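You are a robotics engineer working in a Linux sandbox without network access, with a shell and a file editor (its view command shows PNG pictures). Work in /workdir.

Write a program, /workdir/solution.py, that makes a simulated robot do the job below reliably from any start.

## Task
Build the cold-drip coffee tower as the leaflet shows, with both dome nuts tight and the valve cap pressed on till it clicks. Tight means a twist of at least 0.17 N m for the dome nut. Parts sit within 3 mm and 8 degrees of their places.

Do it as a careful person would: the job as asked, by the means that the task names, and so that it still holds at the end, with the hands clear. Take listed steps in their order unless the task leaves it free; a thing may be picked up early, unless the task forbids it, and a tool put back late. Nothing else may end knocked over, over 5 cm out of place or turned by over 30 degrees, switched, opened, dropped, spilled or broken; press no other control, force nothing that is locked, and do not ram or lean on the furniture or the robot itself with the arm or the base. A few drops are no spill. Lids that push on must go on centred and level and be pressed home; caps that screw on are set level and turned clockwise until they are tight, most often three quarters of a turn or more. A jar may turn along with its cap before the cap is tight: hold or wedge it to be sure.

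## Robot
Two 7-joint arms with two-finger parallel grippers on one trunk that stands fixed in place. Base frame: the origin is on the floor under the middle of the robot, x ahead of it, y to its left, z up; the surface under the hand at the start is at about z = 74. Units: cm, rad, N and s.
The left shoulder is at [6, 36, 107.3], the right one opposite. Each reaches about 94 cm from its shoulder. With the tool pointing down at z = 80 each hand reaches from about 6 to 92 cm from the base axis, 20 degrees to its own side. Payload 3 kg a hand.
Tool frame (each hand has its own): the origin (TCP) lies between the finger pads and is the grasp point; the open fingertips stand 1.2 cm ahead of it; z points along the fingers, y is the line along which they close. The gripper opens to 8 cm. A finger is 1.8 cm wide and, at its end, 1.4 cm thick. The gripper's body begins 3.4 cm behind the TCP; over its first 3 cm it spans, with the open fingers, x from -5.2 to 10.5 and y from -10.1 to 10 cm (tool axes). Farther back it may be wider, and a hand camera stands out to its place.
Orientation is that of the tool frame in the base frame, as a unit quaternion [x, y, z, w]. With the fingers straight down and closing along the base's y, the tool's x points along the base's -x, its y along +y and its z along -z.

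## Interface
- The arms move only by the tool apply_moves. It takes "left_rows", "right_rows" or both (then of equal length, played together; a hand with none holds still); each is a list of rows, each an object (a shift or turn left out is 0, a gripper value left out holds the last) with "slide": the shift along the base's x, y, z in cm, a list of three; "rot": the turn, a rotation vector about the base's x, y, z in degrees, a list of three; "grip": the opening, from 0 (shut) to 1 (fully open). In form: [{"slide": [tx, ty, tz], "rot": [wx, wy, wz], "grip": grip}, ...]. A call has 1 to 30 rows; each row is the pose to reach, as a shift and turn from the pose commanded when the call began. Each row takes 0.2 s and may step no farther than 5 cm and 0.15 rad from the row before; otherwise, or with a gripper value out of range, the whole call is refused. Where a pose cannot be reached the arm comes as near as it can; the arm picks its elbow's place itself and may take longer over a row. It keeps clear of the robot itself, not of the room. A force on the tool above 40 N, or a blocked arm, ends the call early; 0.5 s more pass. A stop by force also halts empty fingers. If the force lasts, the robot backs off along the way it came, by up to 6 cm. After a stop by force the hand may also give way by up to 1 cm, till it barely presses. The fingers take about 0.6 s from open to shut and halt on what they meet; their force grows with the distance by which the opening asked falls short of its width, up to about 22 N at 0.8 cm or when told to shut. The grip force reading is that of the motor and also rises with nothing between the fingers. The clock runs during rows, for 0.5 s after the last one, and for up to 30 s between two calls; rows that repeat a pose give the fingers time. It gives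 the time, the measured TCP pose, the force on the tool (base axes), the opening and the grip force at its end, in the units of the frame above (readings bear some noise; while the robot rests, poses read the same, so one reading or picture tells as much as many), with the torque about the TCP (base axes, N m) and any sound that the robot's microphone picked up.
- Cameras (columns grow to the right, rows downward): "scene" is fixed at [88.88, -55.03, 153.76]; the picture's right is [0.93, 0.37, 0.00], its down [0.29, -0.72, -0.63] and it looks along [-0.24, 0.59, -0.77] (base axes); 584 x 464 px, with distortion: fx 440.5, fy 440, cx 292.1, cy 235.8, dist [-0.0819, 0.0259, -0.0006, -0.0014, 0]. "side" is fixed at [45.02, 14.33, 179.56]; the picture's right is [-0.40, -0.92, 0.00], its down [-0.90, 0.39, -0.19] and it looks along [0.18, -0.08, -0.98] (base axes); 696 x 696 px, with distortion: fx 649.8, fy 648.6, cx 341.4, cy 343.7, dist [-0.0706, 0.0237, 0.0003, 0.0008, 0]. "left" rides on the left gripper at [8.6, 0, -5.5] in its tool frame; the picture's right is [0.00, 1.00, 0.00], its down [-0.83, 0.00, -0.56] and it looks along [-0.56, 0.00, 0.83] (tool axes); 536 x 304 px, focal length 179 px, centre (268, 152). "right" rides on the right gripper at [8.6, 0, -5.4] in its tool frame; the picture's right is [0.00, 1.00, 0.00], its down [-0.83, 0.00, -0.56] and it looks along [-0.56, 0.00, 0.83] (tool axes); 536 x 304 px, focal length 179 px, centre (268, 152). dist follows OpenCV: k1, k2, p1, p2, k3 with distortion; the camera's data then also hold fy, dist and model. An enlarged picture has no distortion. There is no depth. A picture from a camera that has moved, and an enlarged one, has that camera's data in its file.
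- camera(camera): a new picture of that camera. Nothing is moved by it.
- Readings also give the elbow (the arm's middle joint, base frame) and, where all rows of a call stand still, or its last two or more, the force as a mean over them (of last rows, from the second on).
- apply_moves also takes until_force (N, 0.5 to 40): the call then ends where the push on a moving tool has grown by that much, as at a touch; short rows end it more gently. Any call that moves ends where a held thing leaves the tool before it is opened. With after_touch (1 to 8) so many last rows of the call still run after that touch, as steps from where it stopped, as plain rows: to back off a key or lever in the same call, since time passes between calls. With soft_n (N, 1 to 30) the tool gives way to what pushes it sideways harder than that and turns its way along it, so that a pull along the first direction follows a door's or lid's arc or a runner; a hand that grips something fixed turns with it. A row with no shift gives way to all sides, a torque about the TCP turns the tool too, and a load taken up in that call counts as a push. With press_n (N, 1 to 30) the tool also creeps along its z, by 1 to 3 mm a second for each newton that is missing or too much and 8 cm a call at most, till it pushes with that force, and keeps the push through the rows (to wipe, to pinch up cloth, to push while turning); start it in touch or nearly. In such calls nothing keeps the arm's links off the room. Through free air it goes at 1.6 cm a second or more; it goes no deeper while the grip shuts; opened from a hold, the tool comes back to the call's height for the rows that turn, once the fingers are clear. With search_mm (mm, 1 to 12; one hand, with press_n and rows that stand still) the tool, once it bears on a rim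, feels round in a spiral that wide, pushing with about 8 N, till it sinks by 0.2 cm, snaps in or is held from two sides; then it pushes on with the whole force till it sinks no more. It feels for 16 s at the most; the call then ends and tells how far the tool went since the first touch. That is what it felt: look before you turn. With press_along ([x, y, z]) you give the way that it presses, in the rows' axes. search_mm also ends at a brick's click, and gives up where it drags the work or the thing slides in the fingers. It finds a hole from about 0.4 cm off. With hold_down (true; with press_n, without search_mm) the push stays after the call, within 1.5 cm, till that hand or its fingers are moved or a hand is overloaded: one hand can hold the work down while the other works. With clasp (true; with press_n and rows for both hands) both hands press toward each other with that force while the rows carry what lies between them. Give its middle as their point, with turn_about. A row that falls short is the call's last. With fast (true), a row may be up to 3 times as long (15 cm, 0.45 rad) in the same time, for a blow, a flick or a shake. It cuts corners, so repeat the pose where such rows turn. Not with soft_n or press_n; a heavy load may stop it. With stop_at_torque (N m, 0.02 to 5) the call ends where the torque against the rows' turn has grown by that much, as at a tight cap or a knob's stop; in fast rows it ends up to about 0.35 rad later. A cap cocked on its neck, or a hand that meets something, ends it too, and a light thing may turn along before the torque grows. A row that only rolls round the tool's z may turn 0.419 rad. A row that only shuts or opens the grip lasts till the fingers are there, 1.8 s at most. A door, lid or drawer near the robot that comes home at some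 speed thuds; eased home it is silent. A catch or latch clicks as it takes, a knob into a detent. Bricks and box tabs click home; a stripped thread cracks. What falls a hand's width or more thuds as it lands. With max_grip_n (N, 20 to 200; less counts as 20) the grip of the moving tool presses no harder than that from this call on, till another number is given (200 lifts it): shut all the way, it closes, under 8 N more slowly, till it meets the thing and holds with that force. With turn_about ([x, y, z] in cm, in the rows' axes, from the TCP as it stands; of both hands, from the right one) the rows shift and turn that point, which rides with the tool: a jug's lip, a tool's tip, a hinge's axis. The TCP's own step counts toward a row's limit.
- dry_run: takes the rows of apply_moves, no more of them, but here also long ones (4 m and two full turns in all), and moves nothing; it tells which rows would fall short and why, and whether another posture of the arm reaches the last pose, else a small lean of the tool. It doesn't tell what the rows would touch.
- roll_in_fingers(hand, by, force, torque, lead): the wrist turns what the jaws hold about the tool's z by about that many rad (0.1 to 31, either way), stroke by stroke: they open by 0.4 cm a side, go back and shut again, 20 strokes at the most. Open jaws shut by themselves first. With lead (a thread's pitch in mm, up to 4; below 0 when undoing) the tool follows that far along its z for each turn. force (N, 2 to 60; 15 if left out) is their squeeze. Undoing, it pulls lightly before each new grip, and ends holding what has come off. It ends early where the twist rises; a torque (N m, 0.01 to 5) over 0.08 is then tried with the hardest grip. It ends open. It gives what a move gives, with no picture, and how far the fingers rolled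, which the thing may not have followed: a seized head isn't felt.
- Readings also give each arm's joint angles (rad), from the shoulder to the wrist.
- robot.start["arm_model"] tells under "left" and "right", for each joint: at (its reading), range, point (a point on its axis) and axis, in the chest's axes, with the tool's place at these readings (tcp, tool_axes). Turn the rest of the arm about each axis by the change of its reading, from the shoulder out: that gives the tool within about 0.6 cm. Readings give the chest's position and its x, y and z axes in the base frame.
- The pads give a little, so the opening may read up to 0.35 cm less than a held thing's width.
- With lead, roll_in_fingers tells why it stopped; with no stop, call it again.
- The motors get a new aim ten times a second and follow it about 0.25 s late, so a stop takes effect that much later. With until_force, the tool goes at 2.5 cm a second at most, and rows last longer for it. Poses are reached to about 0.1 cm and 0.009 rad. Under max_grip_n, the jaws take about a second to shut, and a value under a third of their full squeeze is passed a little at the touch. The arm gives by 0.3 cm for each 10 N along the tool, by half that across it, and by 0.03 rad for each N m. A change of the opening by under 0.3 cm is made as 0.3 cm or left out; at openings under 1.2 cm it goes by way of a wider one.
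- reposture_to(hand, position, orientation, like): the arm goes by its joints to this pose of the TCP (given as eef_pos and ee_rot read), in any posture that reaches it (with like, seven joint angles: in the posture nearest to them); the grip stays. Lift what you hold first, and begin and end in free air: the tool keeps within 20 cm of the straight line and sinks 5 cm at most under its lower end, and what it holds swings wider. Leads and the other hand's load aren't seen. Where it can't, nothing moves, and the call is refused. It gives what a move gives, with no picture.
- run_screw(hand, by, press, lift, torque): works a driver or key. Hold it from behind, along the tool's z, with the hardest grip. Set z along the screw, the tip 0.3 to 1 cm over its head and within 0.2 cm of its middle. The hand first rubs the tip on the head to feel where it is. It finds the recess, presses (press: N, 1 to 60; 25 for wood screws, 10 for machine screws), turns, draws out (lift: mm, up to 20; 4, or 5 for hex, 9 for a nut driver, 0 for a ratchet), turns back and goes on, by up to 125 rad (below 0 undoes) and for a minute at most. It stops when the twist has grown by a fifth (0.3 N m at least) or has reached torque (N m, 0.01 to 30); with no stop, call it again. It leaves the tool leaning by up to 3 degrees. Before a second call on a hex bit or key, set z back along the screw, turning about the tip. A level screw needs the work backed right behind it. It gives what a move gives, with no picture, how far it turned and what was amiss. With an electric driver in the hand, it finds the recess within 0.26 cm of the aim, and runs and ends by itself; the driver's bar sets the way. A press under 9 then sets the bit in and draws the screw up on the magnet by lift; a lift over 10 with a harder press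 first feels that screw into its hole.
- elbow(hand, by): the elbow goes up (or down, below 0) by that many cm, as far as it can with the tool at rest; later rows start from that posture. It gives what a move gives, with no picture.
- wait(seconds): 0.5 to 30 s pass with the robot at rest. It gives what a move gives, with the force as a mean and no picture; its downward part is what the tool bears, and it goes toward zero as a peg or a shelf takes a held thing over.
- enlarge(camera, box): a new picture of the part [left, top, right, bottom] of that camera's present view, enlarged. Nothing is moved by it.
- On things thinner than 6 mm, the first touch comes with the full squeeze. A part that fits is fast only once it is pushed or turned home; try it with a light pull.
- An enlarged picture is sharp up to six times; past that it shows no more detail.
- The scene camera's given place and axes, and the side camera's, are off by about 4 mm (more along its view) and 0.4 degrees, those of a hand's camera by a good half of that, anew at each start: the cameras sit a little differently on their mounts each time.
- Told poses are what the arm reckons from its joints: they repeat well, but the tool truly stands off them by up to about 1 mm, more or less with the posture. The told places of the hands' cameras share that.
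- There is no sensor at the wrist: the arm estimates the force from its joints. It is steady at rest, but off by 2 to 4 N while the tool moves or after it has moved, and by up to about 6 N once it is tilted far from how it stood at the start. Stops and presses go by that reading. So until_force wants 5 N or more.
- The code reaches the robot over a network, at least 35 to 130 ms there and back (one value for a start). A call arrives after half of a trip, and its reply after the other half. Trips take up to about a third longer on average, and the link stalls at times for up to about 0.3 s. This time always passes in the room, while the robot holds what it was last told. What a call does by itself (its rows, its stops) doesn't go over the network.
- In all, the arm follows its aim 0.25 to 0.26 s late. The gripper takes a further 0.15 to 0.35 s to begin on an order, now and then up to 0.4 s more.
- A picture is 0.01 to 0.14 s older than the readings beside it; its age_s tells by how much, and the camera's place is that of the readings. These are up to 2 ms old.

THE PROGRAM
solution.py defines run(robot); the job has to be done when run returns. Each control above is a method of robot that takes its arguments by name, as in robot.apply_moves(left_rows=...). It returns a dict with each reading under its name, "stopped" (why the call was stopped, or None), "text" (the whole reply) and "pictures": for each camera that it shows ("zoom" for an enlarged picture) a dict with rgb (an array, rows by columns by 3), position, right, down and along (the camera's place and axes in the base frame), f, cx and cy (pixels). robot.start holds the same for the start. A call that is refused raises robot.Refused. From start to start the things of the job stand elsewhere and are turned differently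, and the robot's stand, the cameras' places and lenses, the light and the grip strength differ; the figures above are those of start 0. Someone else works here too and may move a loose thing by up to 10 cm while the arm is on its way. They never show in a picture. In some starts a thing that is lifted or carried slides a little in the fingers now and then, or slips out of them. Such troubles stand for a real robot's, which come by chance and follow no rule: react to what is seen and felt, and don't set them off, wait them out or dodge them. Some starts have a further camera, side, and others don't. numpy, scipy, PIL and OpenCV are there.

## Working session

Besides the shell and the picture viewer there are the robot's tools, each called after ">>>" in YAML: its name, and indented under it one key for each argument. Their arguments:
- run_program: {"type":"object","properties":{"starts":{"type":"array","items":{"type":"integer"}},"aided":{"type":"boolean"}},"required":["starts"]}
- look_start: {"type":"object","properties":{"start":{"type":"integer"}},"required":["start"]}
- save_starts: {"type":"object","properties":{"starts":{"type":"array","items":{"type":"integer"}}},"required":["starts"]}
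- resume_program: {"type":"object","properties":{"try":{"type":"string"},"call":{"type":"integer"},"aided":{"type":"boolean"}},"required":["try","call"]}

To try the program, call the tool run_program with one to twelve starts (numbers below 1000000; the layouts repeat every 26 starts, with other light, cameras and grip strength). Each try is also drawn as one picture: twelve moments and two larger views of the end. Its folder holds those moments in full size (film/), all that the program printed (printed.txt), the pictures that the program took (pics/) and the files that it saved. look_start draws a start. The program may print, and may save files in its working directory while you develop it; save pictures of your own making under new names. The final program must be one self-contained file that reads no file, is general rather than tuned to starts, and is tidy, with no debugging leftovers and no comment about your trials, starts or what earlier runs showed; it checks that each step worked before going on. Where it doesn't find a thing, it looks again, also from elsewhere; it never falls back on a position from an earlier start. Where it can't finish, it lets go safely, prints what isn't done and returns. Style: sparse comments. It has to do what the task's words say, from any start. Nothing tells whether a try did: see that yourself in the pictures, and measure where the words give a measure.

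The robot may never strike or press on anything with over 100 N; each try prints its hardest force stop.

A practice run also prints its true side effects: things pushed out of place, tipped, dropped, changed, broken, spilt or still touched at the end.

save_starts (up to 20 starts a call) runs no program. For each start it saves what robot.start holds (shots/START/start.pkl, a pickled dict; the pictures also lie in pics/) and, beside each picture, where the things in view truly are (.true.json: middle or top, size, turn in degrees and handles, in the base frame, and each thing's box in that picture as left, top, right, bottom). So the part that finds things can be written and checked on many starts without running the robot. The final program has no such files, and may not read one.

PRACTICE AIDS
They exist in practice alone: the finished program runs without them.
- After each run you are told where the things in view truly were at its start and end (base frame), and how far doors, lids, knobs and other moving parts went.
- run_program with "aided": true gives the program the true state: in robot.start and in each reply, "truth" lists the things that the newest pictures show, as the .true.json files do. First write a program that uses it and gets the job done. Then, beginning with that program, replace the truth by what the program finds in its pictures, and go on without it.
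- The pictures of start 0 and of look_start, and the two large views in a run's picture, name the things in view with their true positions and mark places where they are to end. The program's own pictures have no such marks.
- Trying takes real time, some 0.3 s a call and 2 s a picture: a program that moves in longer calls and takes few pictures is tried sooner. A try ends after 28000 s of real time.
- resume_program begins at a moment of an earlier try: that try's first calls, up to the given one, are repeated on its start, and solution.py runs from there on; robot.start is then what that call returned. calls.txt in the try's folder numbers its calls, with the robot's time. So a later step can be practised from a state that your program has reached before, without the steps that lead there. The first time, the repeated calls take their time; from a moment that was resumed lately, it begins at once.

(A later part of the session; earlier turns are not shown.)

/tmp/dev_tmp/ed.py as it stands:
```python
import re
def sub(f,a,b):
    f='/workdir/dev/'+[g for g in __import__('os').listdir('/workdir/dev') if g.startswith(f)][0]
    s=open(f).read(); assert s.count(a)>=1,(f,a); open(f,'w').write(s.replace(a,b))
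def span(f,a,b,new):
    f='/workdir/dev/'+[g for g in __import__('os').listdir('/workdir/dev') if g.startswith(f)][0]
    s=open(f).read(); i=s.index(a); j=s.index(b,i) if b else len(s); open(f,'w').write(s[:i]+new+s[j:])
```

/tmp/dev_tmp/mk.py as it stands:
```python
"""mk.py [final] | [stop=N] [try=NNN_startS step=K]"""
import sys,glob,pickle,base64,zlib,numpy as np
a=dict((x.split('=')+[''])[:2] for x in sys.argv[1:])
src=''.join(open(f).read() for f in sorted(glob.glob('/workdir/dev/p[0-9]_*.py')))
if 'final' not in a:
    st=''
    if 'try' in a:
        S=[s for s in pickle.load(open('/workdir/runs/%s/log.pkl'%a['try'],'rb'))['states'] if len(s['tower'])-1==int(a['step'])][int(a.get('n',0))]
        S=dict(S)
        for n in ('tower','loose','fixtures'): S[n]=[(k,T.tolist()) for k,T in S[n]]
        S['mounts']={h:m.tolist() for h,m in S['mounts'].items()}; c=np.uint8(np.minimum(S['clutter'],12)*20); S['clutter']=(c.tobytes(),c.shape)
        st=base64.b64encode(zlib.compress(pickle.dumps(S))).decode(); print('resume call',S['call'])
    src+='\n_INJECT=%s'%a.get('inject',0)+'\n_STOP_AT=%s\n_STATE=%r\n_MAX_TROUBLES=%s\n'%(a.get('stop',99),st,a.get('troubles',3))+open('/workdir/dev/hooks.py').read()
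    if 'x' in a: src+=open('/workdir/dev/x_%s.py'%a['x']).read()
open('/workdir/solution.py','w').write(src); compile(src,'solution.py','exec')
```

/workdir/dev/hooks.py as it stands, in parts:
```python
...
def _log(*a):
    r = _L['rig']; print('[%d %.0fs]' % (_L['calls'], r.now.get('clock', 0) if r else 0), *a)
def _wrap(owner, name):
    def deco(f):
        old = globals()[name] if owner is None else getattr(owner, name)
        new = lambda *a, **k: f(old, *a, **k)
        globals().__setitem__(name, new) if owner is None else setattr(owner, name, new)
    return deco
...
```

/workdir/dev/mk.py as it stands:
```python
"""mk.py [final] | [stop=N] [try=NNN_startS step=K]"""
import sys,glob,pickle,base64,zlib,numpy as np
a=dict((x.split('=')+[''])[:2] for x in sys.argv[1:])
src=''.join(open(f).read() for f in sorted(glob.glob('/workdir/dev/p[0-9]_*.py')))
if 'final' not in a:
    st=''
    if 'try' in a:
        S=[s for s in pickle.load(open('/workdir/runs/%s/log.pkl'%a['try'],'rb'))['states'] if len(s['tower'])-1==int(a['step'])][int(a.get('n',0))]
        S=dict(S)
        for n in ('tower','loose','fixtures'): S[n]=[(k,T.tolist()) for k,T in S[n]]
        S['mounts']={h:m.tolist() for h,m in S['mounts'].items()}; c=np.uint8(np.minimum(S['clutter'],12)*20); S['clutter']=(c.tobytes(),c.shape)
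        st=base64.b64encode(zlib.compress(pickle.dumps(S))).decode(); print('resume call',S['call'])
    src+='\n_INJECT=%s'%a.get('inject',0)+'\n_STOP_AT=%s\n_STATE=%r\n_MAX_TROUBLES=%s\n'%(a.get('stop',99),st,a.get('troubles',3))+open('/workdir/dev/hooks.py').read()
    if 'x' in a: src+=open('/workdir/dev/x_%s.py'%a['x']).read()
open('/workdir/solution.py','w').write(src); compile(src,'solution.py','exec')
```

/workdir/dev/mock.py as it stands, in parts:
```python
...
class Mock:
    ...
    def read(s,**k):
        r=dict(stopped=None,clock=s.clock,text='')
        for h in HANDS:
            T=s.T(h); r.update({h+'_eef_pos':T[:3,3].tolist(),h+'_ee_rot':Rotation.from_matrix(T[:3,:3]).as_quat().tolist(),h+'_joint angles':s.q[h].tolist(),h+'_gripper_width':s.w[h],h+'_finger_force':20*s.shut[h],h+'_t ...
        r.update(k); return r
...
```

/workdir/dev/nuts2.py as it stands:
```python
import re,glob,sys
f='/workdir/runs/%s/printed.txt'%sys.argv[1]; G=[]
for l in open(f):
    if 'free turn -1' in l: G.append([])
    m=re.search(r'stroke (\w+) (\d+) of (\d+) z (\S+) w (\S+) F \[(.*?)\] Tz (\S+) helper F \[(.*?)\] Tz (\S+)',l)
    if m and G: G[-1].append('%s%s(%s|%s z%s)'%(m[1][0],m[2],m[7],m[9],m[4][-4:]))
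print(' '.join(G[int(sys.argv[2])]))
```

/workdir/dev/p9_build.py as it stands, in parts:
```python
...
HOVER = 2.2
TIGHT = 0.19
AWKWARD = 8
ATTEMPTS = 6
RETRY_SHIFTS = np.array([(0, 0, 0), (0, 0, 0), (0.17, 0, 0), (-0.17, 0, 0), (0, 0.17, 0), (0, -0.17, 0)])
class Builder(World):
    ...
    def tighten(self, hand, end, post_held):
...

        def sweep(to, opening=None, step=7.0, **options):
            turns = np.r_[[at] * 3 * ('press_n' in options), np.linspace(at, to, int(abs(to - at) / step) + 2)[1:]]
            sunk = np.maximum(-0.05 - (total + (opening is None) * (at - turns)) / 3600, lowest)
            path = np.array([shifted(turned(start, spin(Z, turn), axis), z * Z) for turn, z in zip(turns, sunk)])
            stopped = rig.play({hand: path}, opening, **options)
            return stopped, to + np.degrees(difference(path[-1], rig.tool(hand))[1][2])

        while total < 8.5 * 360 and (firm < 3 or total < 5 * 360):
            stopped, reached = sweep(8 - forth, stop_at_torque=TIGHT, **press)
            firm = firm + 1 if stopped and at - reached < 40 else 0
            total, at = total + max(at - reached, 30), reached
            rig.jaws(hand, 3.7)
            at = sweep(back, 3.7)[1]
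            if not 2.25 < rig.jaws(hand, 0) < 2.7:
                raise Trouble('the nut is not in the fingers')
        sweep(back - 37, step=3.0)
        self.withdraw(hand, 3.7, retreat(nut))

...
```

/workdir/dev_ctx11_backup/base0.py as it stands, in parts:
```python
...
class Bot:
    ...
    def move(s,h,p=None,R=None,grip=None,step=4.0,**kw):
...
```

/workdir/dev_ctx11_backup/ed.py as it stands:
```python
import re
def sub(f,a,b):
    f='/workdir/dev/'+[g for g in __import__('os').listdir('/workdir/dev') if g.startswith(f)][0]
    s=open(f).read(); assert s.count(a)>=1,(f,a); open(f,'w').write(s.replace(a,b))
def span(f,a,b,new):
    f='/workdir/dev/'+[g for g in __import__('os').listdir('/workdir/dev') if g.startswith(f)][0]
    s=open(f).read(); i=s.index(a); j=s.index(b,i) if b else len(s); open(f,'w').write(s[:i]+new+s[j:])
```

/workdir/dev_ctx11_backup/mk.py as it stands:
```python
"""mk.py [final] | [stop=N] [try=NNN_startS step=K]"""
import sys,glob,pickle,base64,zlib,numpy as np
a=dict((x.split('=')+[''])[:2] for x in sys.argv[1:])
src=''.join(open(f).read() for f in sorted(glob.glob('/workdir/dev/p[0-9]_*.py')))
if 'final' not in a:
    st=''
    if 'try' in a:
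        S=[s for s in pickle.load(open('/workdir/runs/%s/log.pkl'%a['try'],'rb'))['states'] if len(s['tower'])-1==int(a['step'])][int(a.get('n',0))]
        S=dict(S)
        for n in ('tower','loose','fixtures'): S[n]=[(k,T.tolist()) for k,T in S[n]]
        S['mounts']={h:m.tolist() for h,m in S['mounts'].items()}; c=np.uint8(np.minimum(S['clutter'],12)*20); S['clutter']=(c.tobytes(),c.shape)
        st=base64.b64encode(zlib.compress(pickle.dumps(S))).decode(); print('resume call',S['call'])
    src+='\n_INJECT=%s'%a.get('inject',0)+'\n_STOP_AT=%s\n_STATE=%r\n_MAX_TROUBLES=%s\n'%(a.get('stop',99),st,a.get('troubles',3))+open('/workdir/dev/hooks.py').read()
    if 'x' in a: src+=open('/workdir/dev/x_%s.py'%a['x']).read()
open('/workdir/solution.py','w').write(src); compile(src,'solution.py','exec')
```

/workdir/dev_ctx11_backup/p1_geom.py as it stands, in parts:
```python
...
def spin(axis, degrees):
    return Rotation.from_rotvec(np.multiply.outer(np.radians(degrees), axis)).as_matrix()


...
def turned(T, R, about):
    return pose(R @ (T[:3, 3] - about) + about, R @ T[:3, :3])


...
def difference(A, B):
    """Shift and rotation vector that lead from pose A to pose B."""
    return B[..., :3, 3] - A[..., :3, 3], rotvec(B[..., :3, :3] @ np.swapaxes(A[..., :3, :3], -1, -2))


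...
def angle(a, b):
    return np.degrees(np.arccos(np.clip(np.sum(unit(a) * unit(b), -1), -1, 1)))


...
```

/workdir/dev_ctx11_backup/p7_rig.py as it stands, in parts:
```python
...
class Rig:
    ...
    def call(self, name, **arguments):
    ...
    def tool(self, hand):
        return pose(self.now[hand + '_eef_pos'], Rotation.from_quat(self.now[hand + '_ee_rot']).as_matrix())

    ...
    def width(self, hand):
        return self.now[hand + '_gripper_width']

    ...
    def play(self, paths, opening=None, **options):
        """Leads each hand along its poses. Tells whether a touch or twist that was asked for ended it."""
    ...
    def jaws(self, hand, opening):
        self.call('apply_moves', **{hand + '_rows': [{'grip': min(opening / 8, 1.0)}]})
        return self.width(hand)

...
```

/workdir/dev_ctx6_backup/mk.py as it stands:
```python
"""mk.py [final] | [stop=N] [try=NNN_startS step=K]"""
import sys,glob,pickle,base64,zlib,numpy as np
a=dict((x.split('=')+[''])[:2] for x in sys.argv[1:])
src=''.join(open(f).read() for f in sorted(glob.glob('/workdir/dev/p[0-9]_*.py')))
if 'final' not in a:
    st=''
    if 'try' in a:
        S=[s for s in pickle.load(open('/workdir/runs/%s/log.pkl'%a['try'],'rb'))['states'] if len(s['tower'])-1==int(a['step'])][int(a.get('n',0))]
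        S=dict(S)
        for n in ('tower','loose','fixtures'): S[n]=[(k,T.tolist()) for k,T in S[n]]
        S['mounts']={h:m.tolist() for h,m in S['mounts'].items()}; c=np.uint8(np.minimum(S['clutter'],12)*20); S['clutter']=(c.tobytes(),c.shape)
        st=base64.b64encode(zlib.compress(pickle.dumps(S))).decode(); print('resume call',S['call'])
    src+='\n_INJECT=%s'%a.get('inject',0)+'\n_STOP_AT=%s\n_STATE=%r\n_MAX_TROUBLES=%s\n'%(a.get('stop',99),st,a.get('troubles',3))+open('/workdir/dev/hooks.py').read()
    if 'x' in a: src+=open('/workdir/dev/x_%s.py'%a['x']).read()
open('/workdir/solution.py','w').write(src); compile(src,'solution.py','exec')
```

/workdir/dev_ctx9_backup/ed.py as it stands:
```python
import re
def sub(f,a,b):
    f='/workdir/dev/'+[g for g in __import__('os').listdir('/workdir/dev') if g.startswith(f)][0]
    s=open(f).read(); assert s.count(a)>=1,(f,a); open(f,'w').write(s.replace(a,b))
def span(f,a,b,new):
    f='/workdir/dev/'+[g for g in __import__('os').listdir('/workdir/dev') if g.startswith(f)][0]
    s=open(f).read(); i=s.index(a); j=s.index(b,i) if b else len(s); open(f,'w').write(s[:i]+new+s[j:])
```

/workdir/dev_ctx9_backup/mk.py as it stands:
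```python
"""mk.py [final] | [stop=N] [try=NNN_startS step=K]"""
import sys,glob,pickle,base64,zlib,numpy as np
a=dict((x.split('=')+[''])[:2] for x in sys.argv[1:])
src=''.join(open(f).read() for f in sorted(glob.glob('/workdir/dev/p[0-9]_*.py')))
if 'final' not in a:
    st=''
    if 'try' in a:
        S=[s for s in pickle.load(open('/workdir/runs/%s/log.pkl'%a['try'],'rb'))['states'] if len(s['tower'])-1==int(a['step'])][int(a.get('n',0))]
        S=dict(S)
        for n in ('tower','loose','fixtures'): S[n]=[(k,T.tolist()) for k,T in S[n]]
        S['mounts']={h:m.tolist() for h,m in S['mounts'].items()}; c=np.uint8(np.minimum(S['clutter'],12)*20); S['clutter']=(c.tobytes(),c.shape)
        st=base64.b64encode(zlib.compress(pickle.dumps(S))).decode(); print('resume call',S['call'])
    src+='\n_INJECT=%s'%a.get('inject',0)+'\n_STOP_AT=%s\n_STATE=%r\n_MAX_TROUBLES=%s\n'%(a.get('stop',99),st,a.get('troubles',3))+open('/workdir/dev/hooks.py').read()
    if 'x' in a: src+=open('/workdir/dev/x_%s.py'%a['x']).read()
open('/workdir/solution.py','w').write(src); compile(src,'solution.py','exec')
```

```bash
cd /workdir; cat > dev/x_nutlog.py <<'EOF'

@_wrap(Rig, 'play')
def _(old, self, paths, opening=None, **o):
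    T0 = self.tool(next(iter(paths)))
    r = old(self, paths, opening, **o); f = _sys._getframe(2); h = next(iter(paths))
    while f and f.f_code.co_name != 'tighten': f = f.f_back
    if f:
        turn = np.degrees(difference(T0, self.tool(h))[1][2])
        T = self.call('camera', camera='scene').get('truth') or []
        _log('  NUT', 'back' if opening else 'fwd ', 'tot %.0f turn %.0f' % (f.f_locals.get('total', 0), turn), r, 'z %.2f' % self.now[h + '_eef_pos'][2], 'Tz', self.now[h + '_torque'][2], 'w', self.width(h), [(t['yaw'], t['centre'][2], t['tilt']) for t in T if 'nut' in t['name']], [t['yaw'] for t in T if 'upper post' in t['name'] or 'shelf' in t['name']])
    return r
EOF
python3 dev/mk.py troubles=16 x=nutlog try=034_start105 step=11 stop=12; python3 dev/nuts2.py 034_start105 0; ls runs/034_start105; cat runs/034_start105/*.txt | grep -i -m5 "nut" | cut -c1-200
```

```text
resume call 546
F36(0.03|0.22 z2.52) F132(-0.18|0.17 z2.46) F132(-0.24|0.0 z2.39) F132(-0.07|-0.01 z2.32) F132(-0.02|-0.08 z2.37) F132(-0.15|0.1 z2.28) F131(-0.05|0.05 z2.21) F132(0.02|0.09 z2.21) T58(0.1|0.19 z2.20) F131(-0.11|0.04 z2.13) F132(0.02|0.04 z2.14) F132(-0.11|0.0 z2.07) F131(-0.06|0.05 z2.02) F132(-0.17|0.22 z2.04) F132(-0.15|0.08 z2.05) F131(-0.18|0.07 z2.02) F132(-0.13|0.01 z1.94) F132(0.22|-0.25 z1.92) T12(0.12|-0.06 z1.90) T14(0.09|-0.13 z1.94) F132(-0.11|0.03 z1.84) F131(-0.11|0.0 z1.86) T45(0.01|0.02 z1.81) T19(-0.01|0.14 z1.84) F131(-0.26|0.05 z1.87) F132(-0.17|0.14 z1.86) T18(0.04|-0.04 z1.82) T17(0.06|0.18 z1.85) T17(0.07|0.08 z1.86) F36(0.09|-0.06 z1.83)
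calls.txt
film
film.png
log.pkl
pics
printed.txt
solution.py
[51 23s]     search nut  [(1.16, [50.0, -27.8, 74.9], 0), (1.09, [55.3, -6.1, 74.9], 0)]
[51 23s]     search nut  [(1.09, [55.3, -6.1, 74.9], 0), (0.39, [44.1, -39.8, 74.9], 0)]
[81 106s]     search nut  [(1.26, [55.3, -6.2, 74.9], 0), (1.21, [50.2, -27.8, 74.9], 0)]
[81 106s]     search nut  [(1.21, [50.2, -27.8, 74.9], 0), (0.4, [44.3, -39.7, 74.9], 0)]
[81 106s] awkward [('glass', 7.6), ('shelf', 6.4), ('nut', 6.4), ('nut', 6.6)]
```

>>> resume_program:
  try: "034_start105"
  call: 546
  aided: true

```text
start 105: the program ran to its end; ended at 1188 s after 177 calls; force stops 0; side effects: none; picture: runs/035_start105/film.png
truly, at the start (base frame, cm): tower base middle [77.3, -3.5, 76.1], turned -85.0 degrees; lower post middle [85.2, -18.8, 81.8], turned -89.0 degrees; upper post middle [85.4, -28.0, 81.1], turned -89.0 degrees; tower shelf middle [60.6, -16.0, 74.6], turned 17.0 degrees; lower post middle [85.3, -23.4, 81.8], turned -89.0 degrees; upper post middle [85.4, -32.6, 81.1], turned -89.0 degrees; tower shelf middle [71.9, -32.8, 75.9], turned -79.0 degrees; coffee flask middle [58.6, 6.8, 77.9], turned -35.0 degrees; flask funnel middle [50.3, -0.5, 74.8], turned -178.0 degrees; brew glass middle [86.2, 17.0, 76.9], turned -114.0 degrees; water tank middle [68.6, 26.6, 78.8], turned -165.0 degrees; filter disc middle [62.2, -2.1, 76.2], turned -121.0 degrees; drip sieve middle [68.6, 11.9, 74.7], turned -96.0 degrees; valve needle middle [85.5, -37.3, 79.8], turned -89.0 degrees; tank lid middle [58.7, 24.7, 74.8], turned 55.0 degrees; dome nut middle [55.5, -6.1, 74.9], turned 92.0 degrees
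truly, at the end (base frame, cm): tower base middle [77.3, -3.5, 76.1], turned -85.0 degrees; lower post middle [77.9, -10.3, 83.6], turned -85.0 degrees; upper post middle [76.8, 3.3, 95.1], turned -85.0 degrees; tower shelf middle [77.3, -3.5, 99.6], turned 95.0 degrees; lower post middle [76.8, 3.3, 83.6], turned -175.0 degrees; upper post middle [77.9, -10.3, 95.1], turned -86.0 degrees; tower shelf middle [77.4, -3.5, 88.4], turned 95.0 degrees; coffee flask middle [77.3, -3.6, 80.2], turned -60.0 degrees; flask funnel middle [77.4, -3.6, 84.1], turned 157.0 degrees; brew glass middle [77.4, -3.4, 90.6], turned -62.0 degrees; water tank middle [68.6, 26.6, 78.8], turned -165.0 degrees; filter disc middle [77.3, -3.5, 91.7], turned -129.0 degrees; drip sieve middle [77.3, -3.4, 94.9], turned -107.0 degrees; valve needle middle [85.5, -37.3, 79.8], turned -89.0 degrees; tank lid middle [58.7, 24.7, 74.8], turned 55.0 degrees; dome nut middle [76.8, 3.3, 101.1], turned 75.0 degrees
                                                                                                                                                                                                                                                                                                                                                                                                                                                                                                                                                                                                                                                                                                                                                                                                                                                                                                                                                                                                                                                                                                                                                                                                                                                                                                                                                                                                                                                       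                                                                                                                                                                                                                                                                                                                                                                                                                                                                                                                                                                                                                                                                                                                                                                                                                                                                                                                                                                                                                                                                                                         
[723 1188s] END tower 12 real 1010
```

```bash
cd /workdir; grep -E "NUT|free turn|pick|TROUBLE" runs/035_start105/printed.txt | cut -c1-170 | head -90
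```

```text
[562 939s]   pick nut [55.34 -6.19 74.86] tilt 0 right cost 6.4 lean 20/19 hold [0.   0.   1.78] to [ 76.75   3.21 100.12]
[588 967s]     free turn -1 45
[588 967s]     free turn 1 95
[590 969s]   NUT fwd  tot 0 turn -37 False z 102.51 Tz -0.08 w 2.43 [(60.0, 101.7, 1)] [-85.0, 95.0, -85.0, 95.0]
[593 974s]   NUT back tot 37 turn 132 False z 102.45 Tz 0.13 w 3.75 [(60.0, 101.7, 1)] [-85.0, 95.0, -85.0, 95.0]
[596 980s]   NUT fwd  tot 37 turn -132 False z 102.51 Tz -0.17 w 2.4 [(-72.0, 101.7, 1)] [-85.0, 95.0, -85.0, 95.0]
[599 986s]   NUT back tot 169 turn 132 False z 102.48 Tz -0.02 w 3.72 [(-72.0, 101.7, 1)] [-85.0, 95.0, -85.0, 95.0]
[602 992s]   NUT fwd  tot 169 turn -133 False z 102.42 Tz -0.16 w 2.37 [(160.0, 101.6, 0)] [-85.0, 95.0, -85.0, 95.0]
[605 997s]   NUT back tot 301 turn 133 False z 102.33 Tz 0.05 w 3.69 [(160.0, 101.6, 0)] [-85.0, 95.0, -85.0, 95.0]
[608 1003s]   NUT fwd  tot 301 turn -133 False z 102.32 Tz -0.12 w 2.43 [(27.0, 101.6, 1)] [-85.0, 94.0, -85.0, 95.0]
[611 1008s]   NUT back tot 434 turn 133 False z 102.37 Tz 0.17 w 3.75 [(27.0, 101.6, 1)] [-85.0, 95.0, -85.0, 95.0]
[614 1014s]   NUT fwd  tot 434 turn -133 False z 102.26 Tz 0.0 w 2.37 [(-106.0, 101.5, 0)] [-85.0, 95.0, -85.0, 95.0]
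[617 1020s]   NUT back tot 567 turn 132 False z 102.44 Tz 0.1 w 3.69 [(-106.0, 101.5, 0)] [-85.0, 95.0, -85.0, 95.0]
[620 1025s]   NUT fwd  tot 567 turn -132 False z 102.32 Tz -0.04 w 2.43 [(122.0, 101.5, 1)] [-85.0, 95.0, -85.0, 95.0]
[623 1031s]   NUT back tot 699 turn 132 False z 102.34 Tz 0.04 w 3.72 [(122.0, 101.5, 1)] [-85.0, 95.0, -86.0, 95.0]
[626 1036s]   NUT fwd  tot 699 turn -132 False z 102.28 Tz -0.05 w 2.43 [(-10.0, 101.5, 1)] [-85.0, 95.0, -86.0, 95.0]
[629 1042s]   NUT back tot 831 turn 132 False z 102.18 Tz 0.02 w 3.72 [(-10.0, 101.5, 1)] [-85.0, 95.0, -86.0, 95.0]
[632 1047s]   NUT fwd  tot 831 turn -132 False z 102.19 Tz -0.05 w 2.37 [(-140.0, 101.4, 0)] [-85.0, 95.0, -85.0, 95.0]
[635 1053s]   NUT back tot 964 turn 132 False z 102.23 Tz 0.05 w 3.69 [(-140.0, 101.4, 1)] [-85.0, 95.0, -85.0, 95.0]
[638 1058s]   NUT fwd  tot 964 turn -133 False z 102.15 Tz -0.02 w 2.43 [(88.0, 101.4, 0)] [-85.0, 95.0, -85.0, 95.0]
[641 1064s]   NUT back tot 1096 turn 133 False z 102.20 Tz 0.06 w 3.75 [(88.0, 101.4, 0)] [-85.0, 95.0, -86.0, 95.0]
[644 1070s]   NUT fwd  tot 1096 turn -133 False z 102.16 Tz -0.09 w 2.37 [(-46.0, 101.4, 0)] [-85.0, 95.0, -86.0, 95.0]
[647 1075s]   NUT back tot 1229 turn 132 False z 102.08 Tz 0.09 w 3.69 [(-46.0, 101.4, 1)] [-85.0, 95.0, -86.0, 95.0]
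[650 1081s]   NUT fwd  tot 1229 turn -132 False z 102.04 Tz -0.1 w 2.43 [(-177.0, 101.3, 0)] [-85.0, 95.0, -86.0, 95.0]
[653 1086s]   NUT back tot 1360 turn 132 False z 102.10 Tz 0.0 w 3.72 [(-177.0, 101.3, 1)] [-85.0, 95.0, -86.0, 95.0]
[656 1092s]   NUT fwd  tot 1360 turn -132 False z 102.03 Tz -0.09 w 2.43 [(50.0, 101.3, 0)] [-85.0, 95.0, -86.0, 95.0]
[659 1098s]   NUT back tot 1493 turn 133 False z 102.16 Tz 0.08 w 3.72 [(50.0, 101.3, 0)] [-85.0, 95.0, -86.0, 95.0]
[662 1103s]   NUT fwd  tot 1493 turn -133 False z 102.10 Tz -0.12 w 2.37 [(-79.0, 101.3, 0)] [-85.0, 95.0, -86.0, 95.0]
[665 1109s]   NUT back tot 1626 turn 132 False z 101.99 Tz 0.07 w 3.69 [(-80.0, 101.3, 1)] [-85.0, 95.0, -86.0, 95.0]
[668 1114s]   NUT fwd  tot 1626 turn -132 False z 102.06 Tz -0.14 w 2.43 [(149.0, 101.2, 1)] [-85.0, 95.0, -85.0, 95.0]
[671 1120s]   NUT back tot 1758 turn 132 False z 101.96 Tz 0.11 w 3.75 [(149.0, 101.2, 1)] [-85.0, 95.0, -85.0, 95.0]
[674 1125s]   NUT fwd  tot 1758 turn -132 False z 101.93 Tz -0.22 w 2.4 [(15.0, 101.2, 0)] [-85.0, 95.0, -85.0, 95.0]
[677 1131s]   NUT back tot 1890 turn 132 False z 102.00 Tz 0.16 w 3.69 [(15.0, 101.2, 1)] [-85.0, 95.0, -85.0, 95.0]
[680 1136s]   NUT fwd  tot 1890 turn -132 False z 101.90 Tz -0.03 w 2.43 [(-117.0, 101.2, 1)] [-85.0, 95.0, -85.0, 95.0]
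[683 1142s]   NUT back tot 2022 turn 132 False z 101.93 Tz 0.02 w 3.72 [(-117.0, 101.1, 1)] [-85.0, 95.0, -85.0, 95.0]
[686 1148s]   NUT fwd  tot 2022 turn -132 False z 101.87 Tz -0.18 w 2.43 [(111.0, 101.1, 0)] [-85.0, 95.0, -85.0, 95.0]
[689 1154s]   NUT back tot 2154 turn 132 False z 101.92 Tz 0.0 w 3.72 [(111.0, 101.1, 0)] [-85.0, 95.0, -85.0, 95.0]
[692 1156s]   NUT fwd  tot 2154 turn -28 True z 101.90 Tz 0.02 w 2.37 [(86.0, 101.1, 0)] [-85.0, 95.0, -85.0, 95.0]
[695 1159s]   NUT back tot 2184 turn 28 False z 101.83 Tz 0.07 w 3.69 [(85.0, 101.1, 0)] [-85.0, 94.0, -86.0, 95.0]
[698 1162s]   NUT fwd  tot 2184 turn -6 True z 101.92 Tz -0.03 w 2.4 [(78.0, 101.1, 0)] [-85.0, 94.0, -86.0, 95.0]
[701 1164s]   NUT back tot 2214 turn 5 False z 101.88 Tz 0.0 w 3.69 [(78.0, 101.1, 0)] [-86.0, 94.0, -86.0, 95.0]
[704 1166s]   NUT fwd  tot 2214 turn -8 True z 101.90 Tz -0.12 w 2.4 [(75.0, 101.1, 0)] [-86.0, 94.0, -86.0, 95.0]
[707 1168s]   NUT back tot 2244 turn 8 False z 101.83 Tz -0.01 w 3.69 [(75.0, 101.1, 0)] [-86.0, 94.0, -86.0, 95.0]
[710 1172s]   NUT fwd  tot 2244 turn -37 False z 101.82 Tz -0.06 w 2.4 [(73.0, 101.1, 0)] [-87.0, 93.0, -86.0, 95.0]
[713 1175s]   NUT fwd  tot 2244 turn 0 False z 104.97 Tz -0.06 w 3.69 [(73.0, 101.1, 0)] [-87.0, 93.0, -86.0, 95.0]
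```

```bash
cd /workdir; sed -n 690,712p runs/035_start105/calls.txt | cut -c1-260; grep -l finger_force runs/*/printed.txt | head; grep -h -o "finger_force[^,]*" runs/0[01]*/printed.txt | sort | uniq -c | sort -rn | head
```

```text
690 1154.8 s apply_moves
691 1156.5 s apply_moves
692 1156.5 s camera
693 1157.7 s apply_moves
694 1159.3 s apply_moves
695 1159.4 s camera
696 1160.5 s apply_moves
697 1161.5 s apply_moves
698 1161.6 s camera
699 1162.7 s apply_moves
700 1163.7 s apply_moves
701 1163.7 s camera
702 1164.7 s apply_moves
703 1165.8 s apply_moves
704 1165.8 s camera
705 1167.0 s apply_moves
706 1167.9 s apply_moves
707 1168.0 s camera
708 1169.1 s apply_moves
709 1172.3 s apply_moves
710 1172.3 s camera
711 1173.5 s apply_moves
712 1174.8 s apply_moves
runs/002_start0/printed.txt
runs/003_start0/printed.txt
runs/006_start0/printed.txt
runs/008_start1/printed.txt
runs/008_start10/printed.txt
runs/008_start15/printed.txt
runs/008_start16/printed.txt
runs/008_start3/printed.txt
runs/008_start6/printed.txt
runs/009_start2/printed.txt
     24 finger_force: 0.1
     23 finger_force: 0.0
      4 finger_force'
      1 finger_force: 0.2
```

```bash
cd /workdir; cat > /tmp/e.py <<'EOF'
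exec(open('/workdir/dev/ed.py').read())
sub('p9',"while total < 8.5 * 360 and (firm < 3 or total < 5 * 360):","while total < THREAD + 900 and firm < (4 if total > THREAD else 10):")
sub('p9',"total, at = total + max(at - reached, 30), reached","total, at = total + max(at - reached, 5), reached")
sub('p9',"TIGHT = 0.19\n","TIGHT = 0.19\nTHREAD = 6.1 * 360\n")
EOF
python3 /tmp/e.py
cat > dev/x_sliptq.py <<'EOF'

@_wrap(Builder, 'withdraw')
def _(old, self, hand, *a):
    f = _sys._getframe(2)
    if f.f_code.co_name == 'tighten':
        rig, axis, back = self.rig, f.f_locals['axis'], f.f_locals['back']
        _log('  SLIP grip', rig.now[hand + '_finger_force'], 'post held', f.f_locals['post_held'], 'lean %.0f' % angle(rig.tool(hand)[:3, 2], -Z))
        rig.jaws(hand, 3.7); home = turned(rig.tool(hand), spin(Z, 37), axis); rig.move(hand, home)
        path = np.array([turned(home, spin(Z, -t), axis) for t in np.arange(1, 11) * 3.5])
        for shut in (0, 1):
            res = []
            for t in (0.1, 0.15, 0.2, 0.25, 0.3, 0.35, 0.4, 0.5)[:5 + 3 * shut] * 2:
                if shut: rig.jaws(hand, 0)
                s = rig.play({hand: path}, stop_at_torque=t)
                res.append('%g:%s%d' % (t, 'TF'[not s], np.degrees(np.linalg.norm(difference(home, rig.tool(hand))[1]))))
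                if shut: rig.jaws(hand, 3.7)
                rig.move(hand, home)
            _log('  SLIP', 'shut' if shut else 'free', ' '.join(res))
    return old(self, hand, *a)
EOF
cat dev/x_nutlog.py dev/x_sliptq.py > dev/x_nut2.py; sed -i "s/    if f:$/    if f and _sys._getframe(2).f_code.co_name == 'sweep':/" dev/x_nut2.py
python3 dev/mk.py troubles=16 x=nut2 try=034_start113 step=12 stop=13
```

```text
resume call 736
```

>>> resume_program:
  try: "034_start113"
  call: 736
  aided: true

```text
start 113: the program ran to its end; ended at 1691 s after 336 calls; force stops 0; side effects: none; picture: runs/036_start113/film.png
truly, at the start (base frame, cm): tower base middle [62.5, 2.0, 76.1], turned 85.0 degrees; lower post middle [74.7, -17.3, 81.8], turned -99.0 degrees; upper post middle [73.3, -26.4, 81.1], turned -99.0 degrees; tower shelf middle [50.7, -26.1, 76.0], turned -92.0 degrees; lower post middle [74.0, -21.8, 81.8], turned -99.0 degrees; upper post middle [72.6, -30.9, 81.1], turned -99.0 degrees; tower shelf middle [59.7, -26.5, 76.0], turned -92.0 degrees; coffee flask middle [58.7, 22.1, 77.9], turned -144.0 degrees; flask funnel middle [51.0, -1.5, 74.8], turned -169.0 degrees; brew glass middle [87.6, 20.5, 78.2], turned 27.0 degrees; water tank middle [75.6, -6.1, 78.8], turned 45.0 degrees; filter disc middle [50.2, 27.4, 76.2], turned -166.0 degrees; drip sieve middle [45.4, 9.3, 74.7], turned 47.0 degrees; valve needle middle [71.9, -35.6, 79.8], turned -99.0 degrees; tank lid middle [43.5, 18.5, 74.8], turned 67.0 degrees; dome nut middle [58.2, -13.1, 74.9], turned -117.0 degrees
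truly, at the end (base frame, cm): tower base middle [62.5, 2.0, 76.1], turned 85.0 degrees; lower post middle [63.1, 8.8, 83.6], turned -5.0 degrees; upper post middle [61.9, -4.7, 95.1], turned -96.0 degrees; tower shelf middle [62.5, 2.0, 88.4], turned -95.0 degrees; lower post middle [61.9, -4.7, 83.6], turned -6.0 degrees; upper post middle [63.1, 8.8, 95.1], turned -5.0 degrees; tower shelf middle [62.5, 2.0, 99.6], turned -95.0 degrees; coffee flask middle [62.6, 2.1, 80.2], turned -165.0 degrees; flask funnel middle [62.6, 2.0, 84.1], turned -159.0 degrees; brew glass middle [62.5, 2.0, 90.6], turned 37.0 degrees; water tank middle [75.6, -6.1, 78.8], turned 45.0 degrees; filter disc middle [62.4, 2.0, 91.7], turned 172.0 degrees; drip sieve middle [62.5, 2.0, 94.9], turned 42.0 degrees; valve needle middle [71.9, -35.6, 79.8], turned -99.0 degrees; tank lid middle [43.5, 18.5, 74.8], turned 67.0 degrees; dome nut middle [61.9, -4.7, 101.1], turned 102.0 degrees
                                                                                                                                                                                                                                                                                                                                                                                                                                                                                                                                                                                                                                                                                                                                                                                                                                                                                                                                                                                                                                                                                                                                                                                                                                                                                                                                                                                                                                                                      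                                                                                                                                                                                                                                                                                                                                                                                                                                                                                                                                                                                                                                                                                                                                                                                                                                                                                                                                                                                                                                                                                         
[1072 1691s] END tower 13 real 1899
```

```bash
cd /workdir; grep -E "NUT fwd|free turn|pick|TROUBLE|SLIP" runs/036_start113/printed.txt | cut -c1-200 | head -70
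```

```text
[741 1205s]   pick nut [ 58.05 -13.18  74.86] tilt 0 left cost 4.1 lean 0/0 hold [0.   0.   1.78] to [ 61.88  -4.72 100.12]
[790 1290s]     free turn -1 100
[790 1290s]     free turn 1 50
[792 1295s]   NUT fwd  tot 0 turn -91 False z 102.41 Tz -0.06 w 2.37 [(39.0, 101.7, 0)] [-95.0, -95.0, -5.0, -95.0]
[798 1308s]   NUT fwd  tot 91 turn -142 False z 102.12 Tz -0.09 w 2.42 [(-104.0, 101.8, 1)] [-95.0, -95.0, -5.0, -95.0]
[804 1317s]   NUT fwd  tot 233 turn -16 True z 102.58 Tz -0.07 w 2.4 [(-120.0, 101.6, 0)] [-95.0, -95.0, -5.0, -95.0]
[810 1324s]   NUT fwd  tot 249 turn -57 True z 102.32 Tz -0.15 w 2.37 [(-177.0, 101.6, 0)] [-95.0, -95.0, -5.0, -95.0]
[816 1330s]   NUT fwd  tot 306 turn -13 True z 102.28 Tz -0.17 w 2.38 [(169.0, 101.6, 0)] [-95.0, -95.0, -5.0, -95.0]
[822 1338s]   NUT fwd  tot 320 turn -142 False z 102.32 Tz -0.14 w 2.42 [(27.0, 101.6, 0)] [-95.0, -95.0, -5.0, -95.0]
[828 1346s]   NUT fwd  tot 462 turn -13 True z 102.28 Tz -0.08 w 2.37 [(14.0, 101.6, 0)] [-95.0, -95.0, -5.0, -95.0]
[834 1354s]   NUT fwd  tot 474 turn -112 True z 102.26 Tz 0.17 w 2.43 [(-98.0, 101.5, 0)] [-95.0, -95.0, -5.0, -95.0]
[840 1364s]   NUT fwd  tot 587 turn -65 True z 102.25 Tz -0.09 w 2.4 [(-163.0, 101.5, 0)] [-95.0, -95.0, -5.0, -95.0]
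[846 1375s]   NUT fwd  tot 652 turn -142 False z 102.19 Tz 0.15 w 2.42 [(56.0, 101.5, 0)] [-95.0, -95.0, -5.0, -95.0]
[852 1383s]   NUT fwd  tot 794 turn -4 True z 102.15 Tz -0.24 w 2.37 [(53.0, 101.5, 0)] [-95.0, -95.0, -5.0, -95.0]
[858 1387s]   NUT fwd  tot 799 turn -16 True z 102.15 Tz -0.06 w 2.4 [(37.0, 101.5, 0)] [-95.0, -95.0, -5.0, -95.0]
[864 1391s]   NUT fwd  tot 815 turn -8 True z 102.16 Tz 0.1 w 2.42 [(29.0, 101.5, 0)] [-95.0, -95.0, -5.0, -95.0]
[870 1396s]   NUT fwd  tot 823 turn -25 True z 102.17 Tz -0.01 w 2.37 [(4.0, 101.5, 0)] [-95.0, -95.0, -5.0, -95.0]
[876 1403s]   NUT fwd  tot 848 turn -50 True z 102.19 Tz -0.05 w 2.38 [(-47.0, 101.4, 0)] [-95.0, -95.0, -5.0, -95.0]
[882 1409s]   NUT fwd  tot 897 turn -4 True z 102.13 Tz -0.14 w 2.43 [(-51.0, 101.4, 0)] [-95.0, -95.0, -5.0, -95.0]
[888 1417s]   NUT fwd  tot 902 turn -142 False z 102.10 Tz -0.19 w 2.42 [(166.0, 101.4, 0)] [-95.0, -95.0, -5.0, -95.0]
[894 1429s]   NUT fwd  tot 1044 turn -142 False z 102.08 Tz 0.03 w 2.42 [(24.0, 101.4, 0)] [-95.0, -95.0, -5.0, -95.0]
[900 1438s]   NUT fwd  tot 1187 turn -11 True z 102.03 Tz -0.25 w 2.38 [(13.0, 101.4, 0)] [-95.0, -95.0, -5.0, -95.0]
[906 1446s]   NUT fwd  tot 1198 turn -142 False z 102.03 Tz 0.05 w 2.43 [(-128.0, 101.3, 0)] [-95.0, -95.0, -5.0, -95.0]
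[912 1459s]   NUT fwd  tot 1339 turn -142 False z 102.04 Tz -0.06 w 2.4 [(90.0, 101.3, 0)] [-95.0, -95.0, -5.0, -95.0]
[918 1471s]   NUT fwd  tot 1481 turn -142 False z 102.04 Tz -0.11 w 2.37 [(-52.0, 101.2, 0)] [-95.0, -95.0, -5.0, -95.0]
[924 1483s]   NUT fwd  tot 1624 turn -142 False z 101.96 Tz 0.0 w 2.42 [(165.0, 101.2, 0)] [-95.0, -95.0, -5.0, -95.0]
[930 1495s]   NUT fwd  tot 1766 turn -142 False z 101.90 Tz -0.16 w 2.42 [(23.0, 101.2, 0)] [-95.0, -95.0, -5.0, -95.0]
[936 1507s]   NUT fwd  tot 1908 turn -142 False z 101.83 Tz -0.13 w 2.38 [(-116.0, 101.1, 0)] [-95.0, -95.0, -5.0, -95.0]
[942 1520s]   NUT fwd  tot 2050 turn -124 True z 101.82 Tz -0.31 w 2.38 [(116.0, 101.1, 0)] [-95.0, -95.0, -5.0, -95.0]
[948 1528s]   NUT fwd  tot 2175 turn -2 True z 101.85 Tz -0.3 w 2.38 [(117.0, 101.1, 0)] [-95.0, -95.0, -5.0, -95.0]
[954 1532s]   NUT fwd  tot 2180 turn -9 True z 101.84 Tz -0.34 w 2.38 [(110.0, 101.1, 0)] [-95.0, -95.0, -5.0, -95.0]
[960 1536s]   NUT fwd  tot 2190 turn -12 True z 101.84 Tz -0.36 w 2.38 [(106.0, 101.1, 0)] [-96.0, -95.0, -5.0, -95.0]
[966 1541s]   NUT fwd  tot 2202 turn -2 True z 101.86 Tz -0.38 w 2.42 [(107.0, 101.1, 0)] [-96.0, -95.0, -5.0, -95.0]
[972 1547s]   NUT fwd  tot 2207 turn -36 False z 101.86 Tz -0.01 w 2.42 [(103.0, 101.1, 0)] [-96.0, -96.0, -6.0, -96.0]
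[972 1547s]   SLIP grip 41.7 post held True lean 0
[994 1591s]   SLIP free 0.1:T2 0.15:T11 0.2:F35 0.25:F34 0.3:F35 0.1:T2 0.15:F35 0.2:F35 0.25:F35 0.3:F35
[1058 1675s]   SLIP shut 0.1:T0 0.15:T0 0.2:T1 0.25:T16 0.3:T19 0.35:T19 0.4:F34 0.5:T21 0.1:T0 0.15:T0 0.2:T1 0.25:T1 0.3:T1 0.35:F34 0.4:T22 0.5:F34
```

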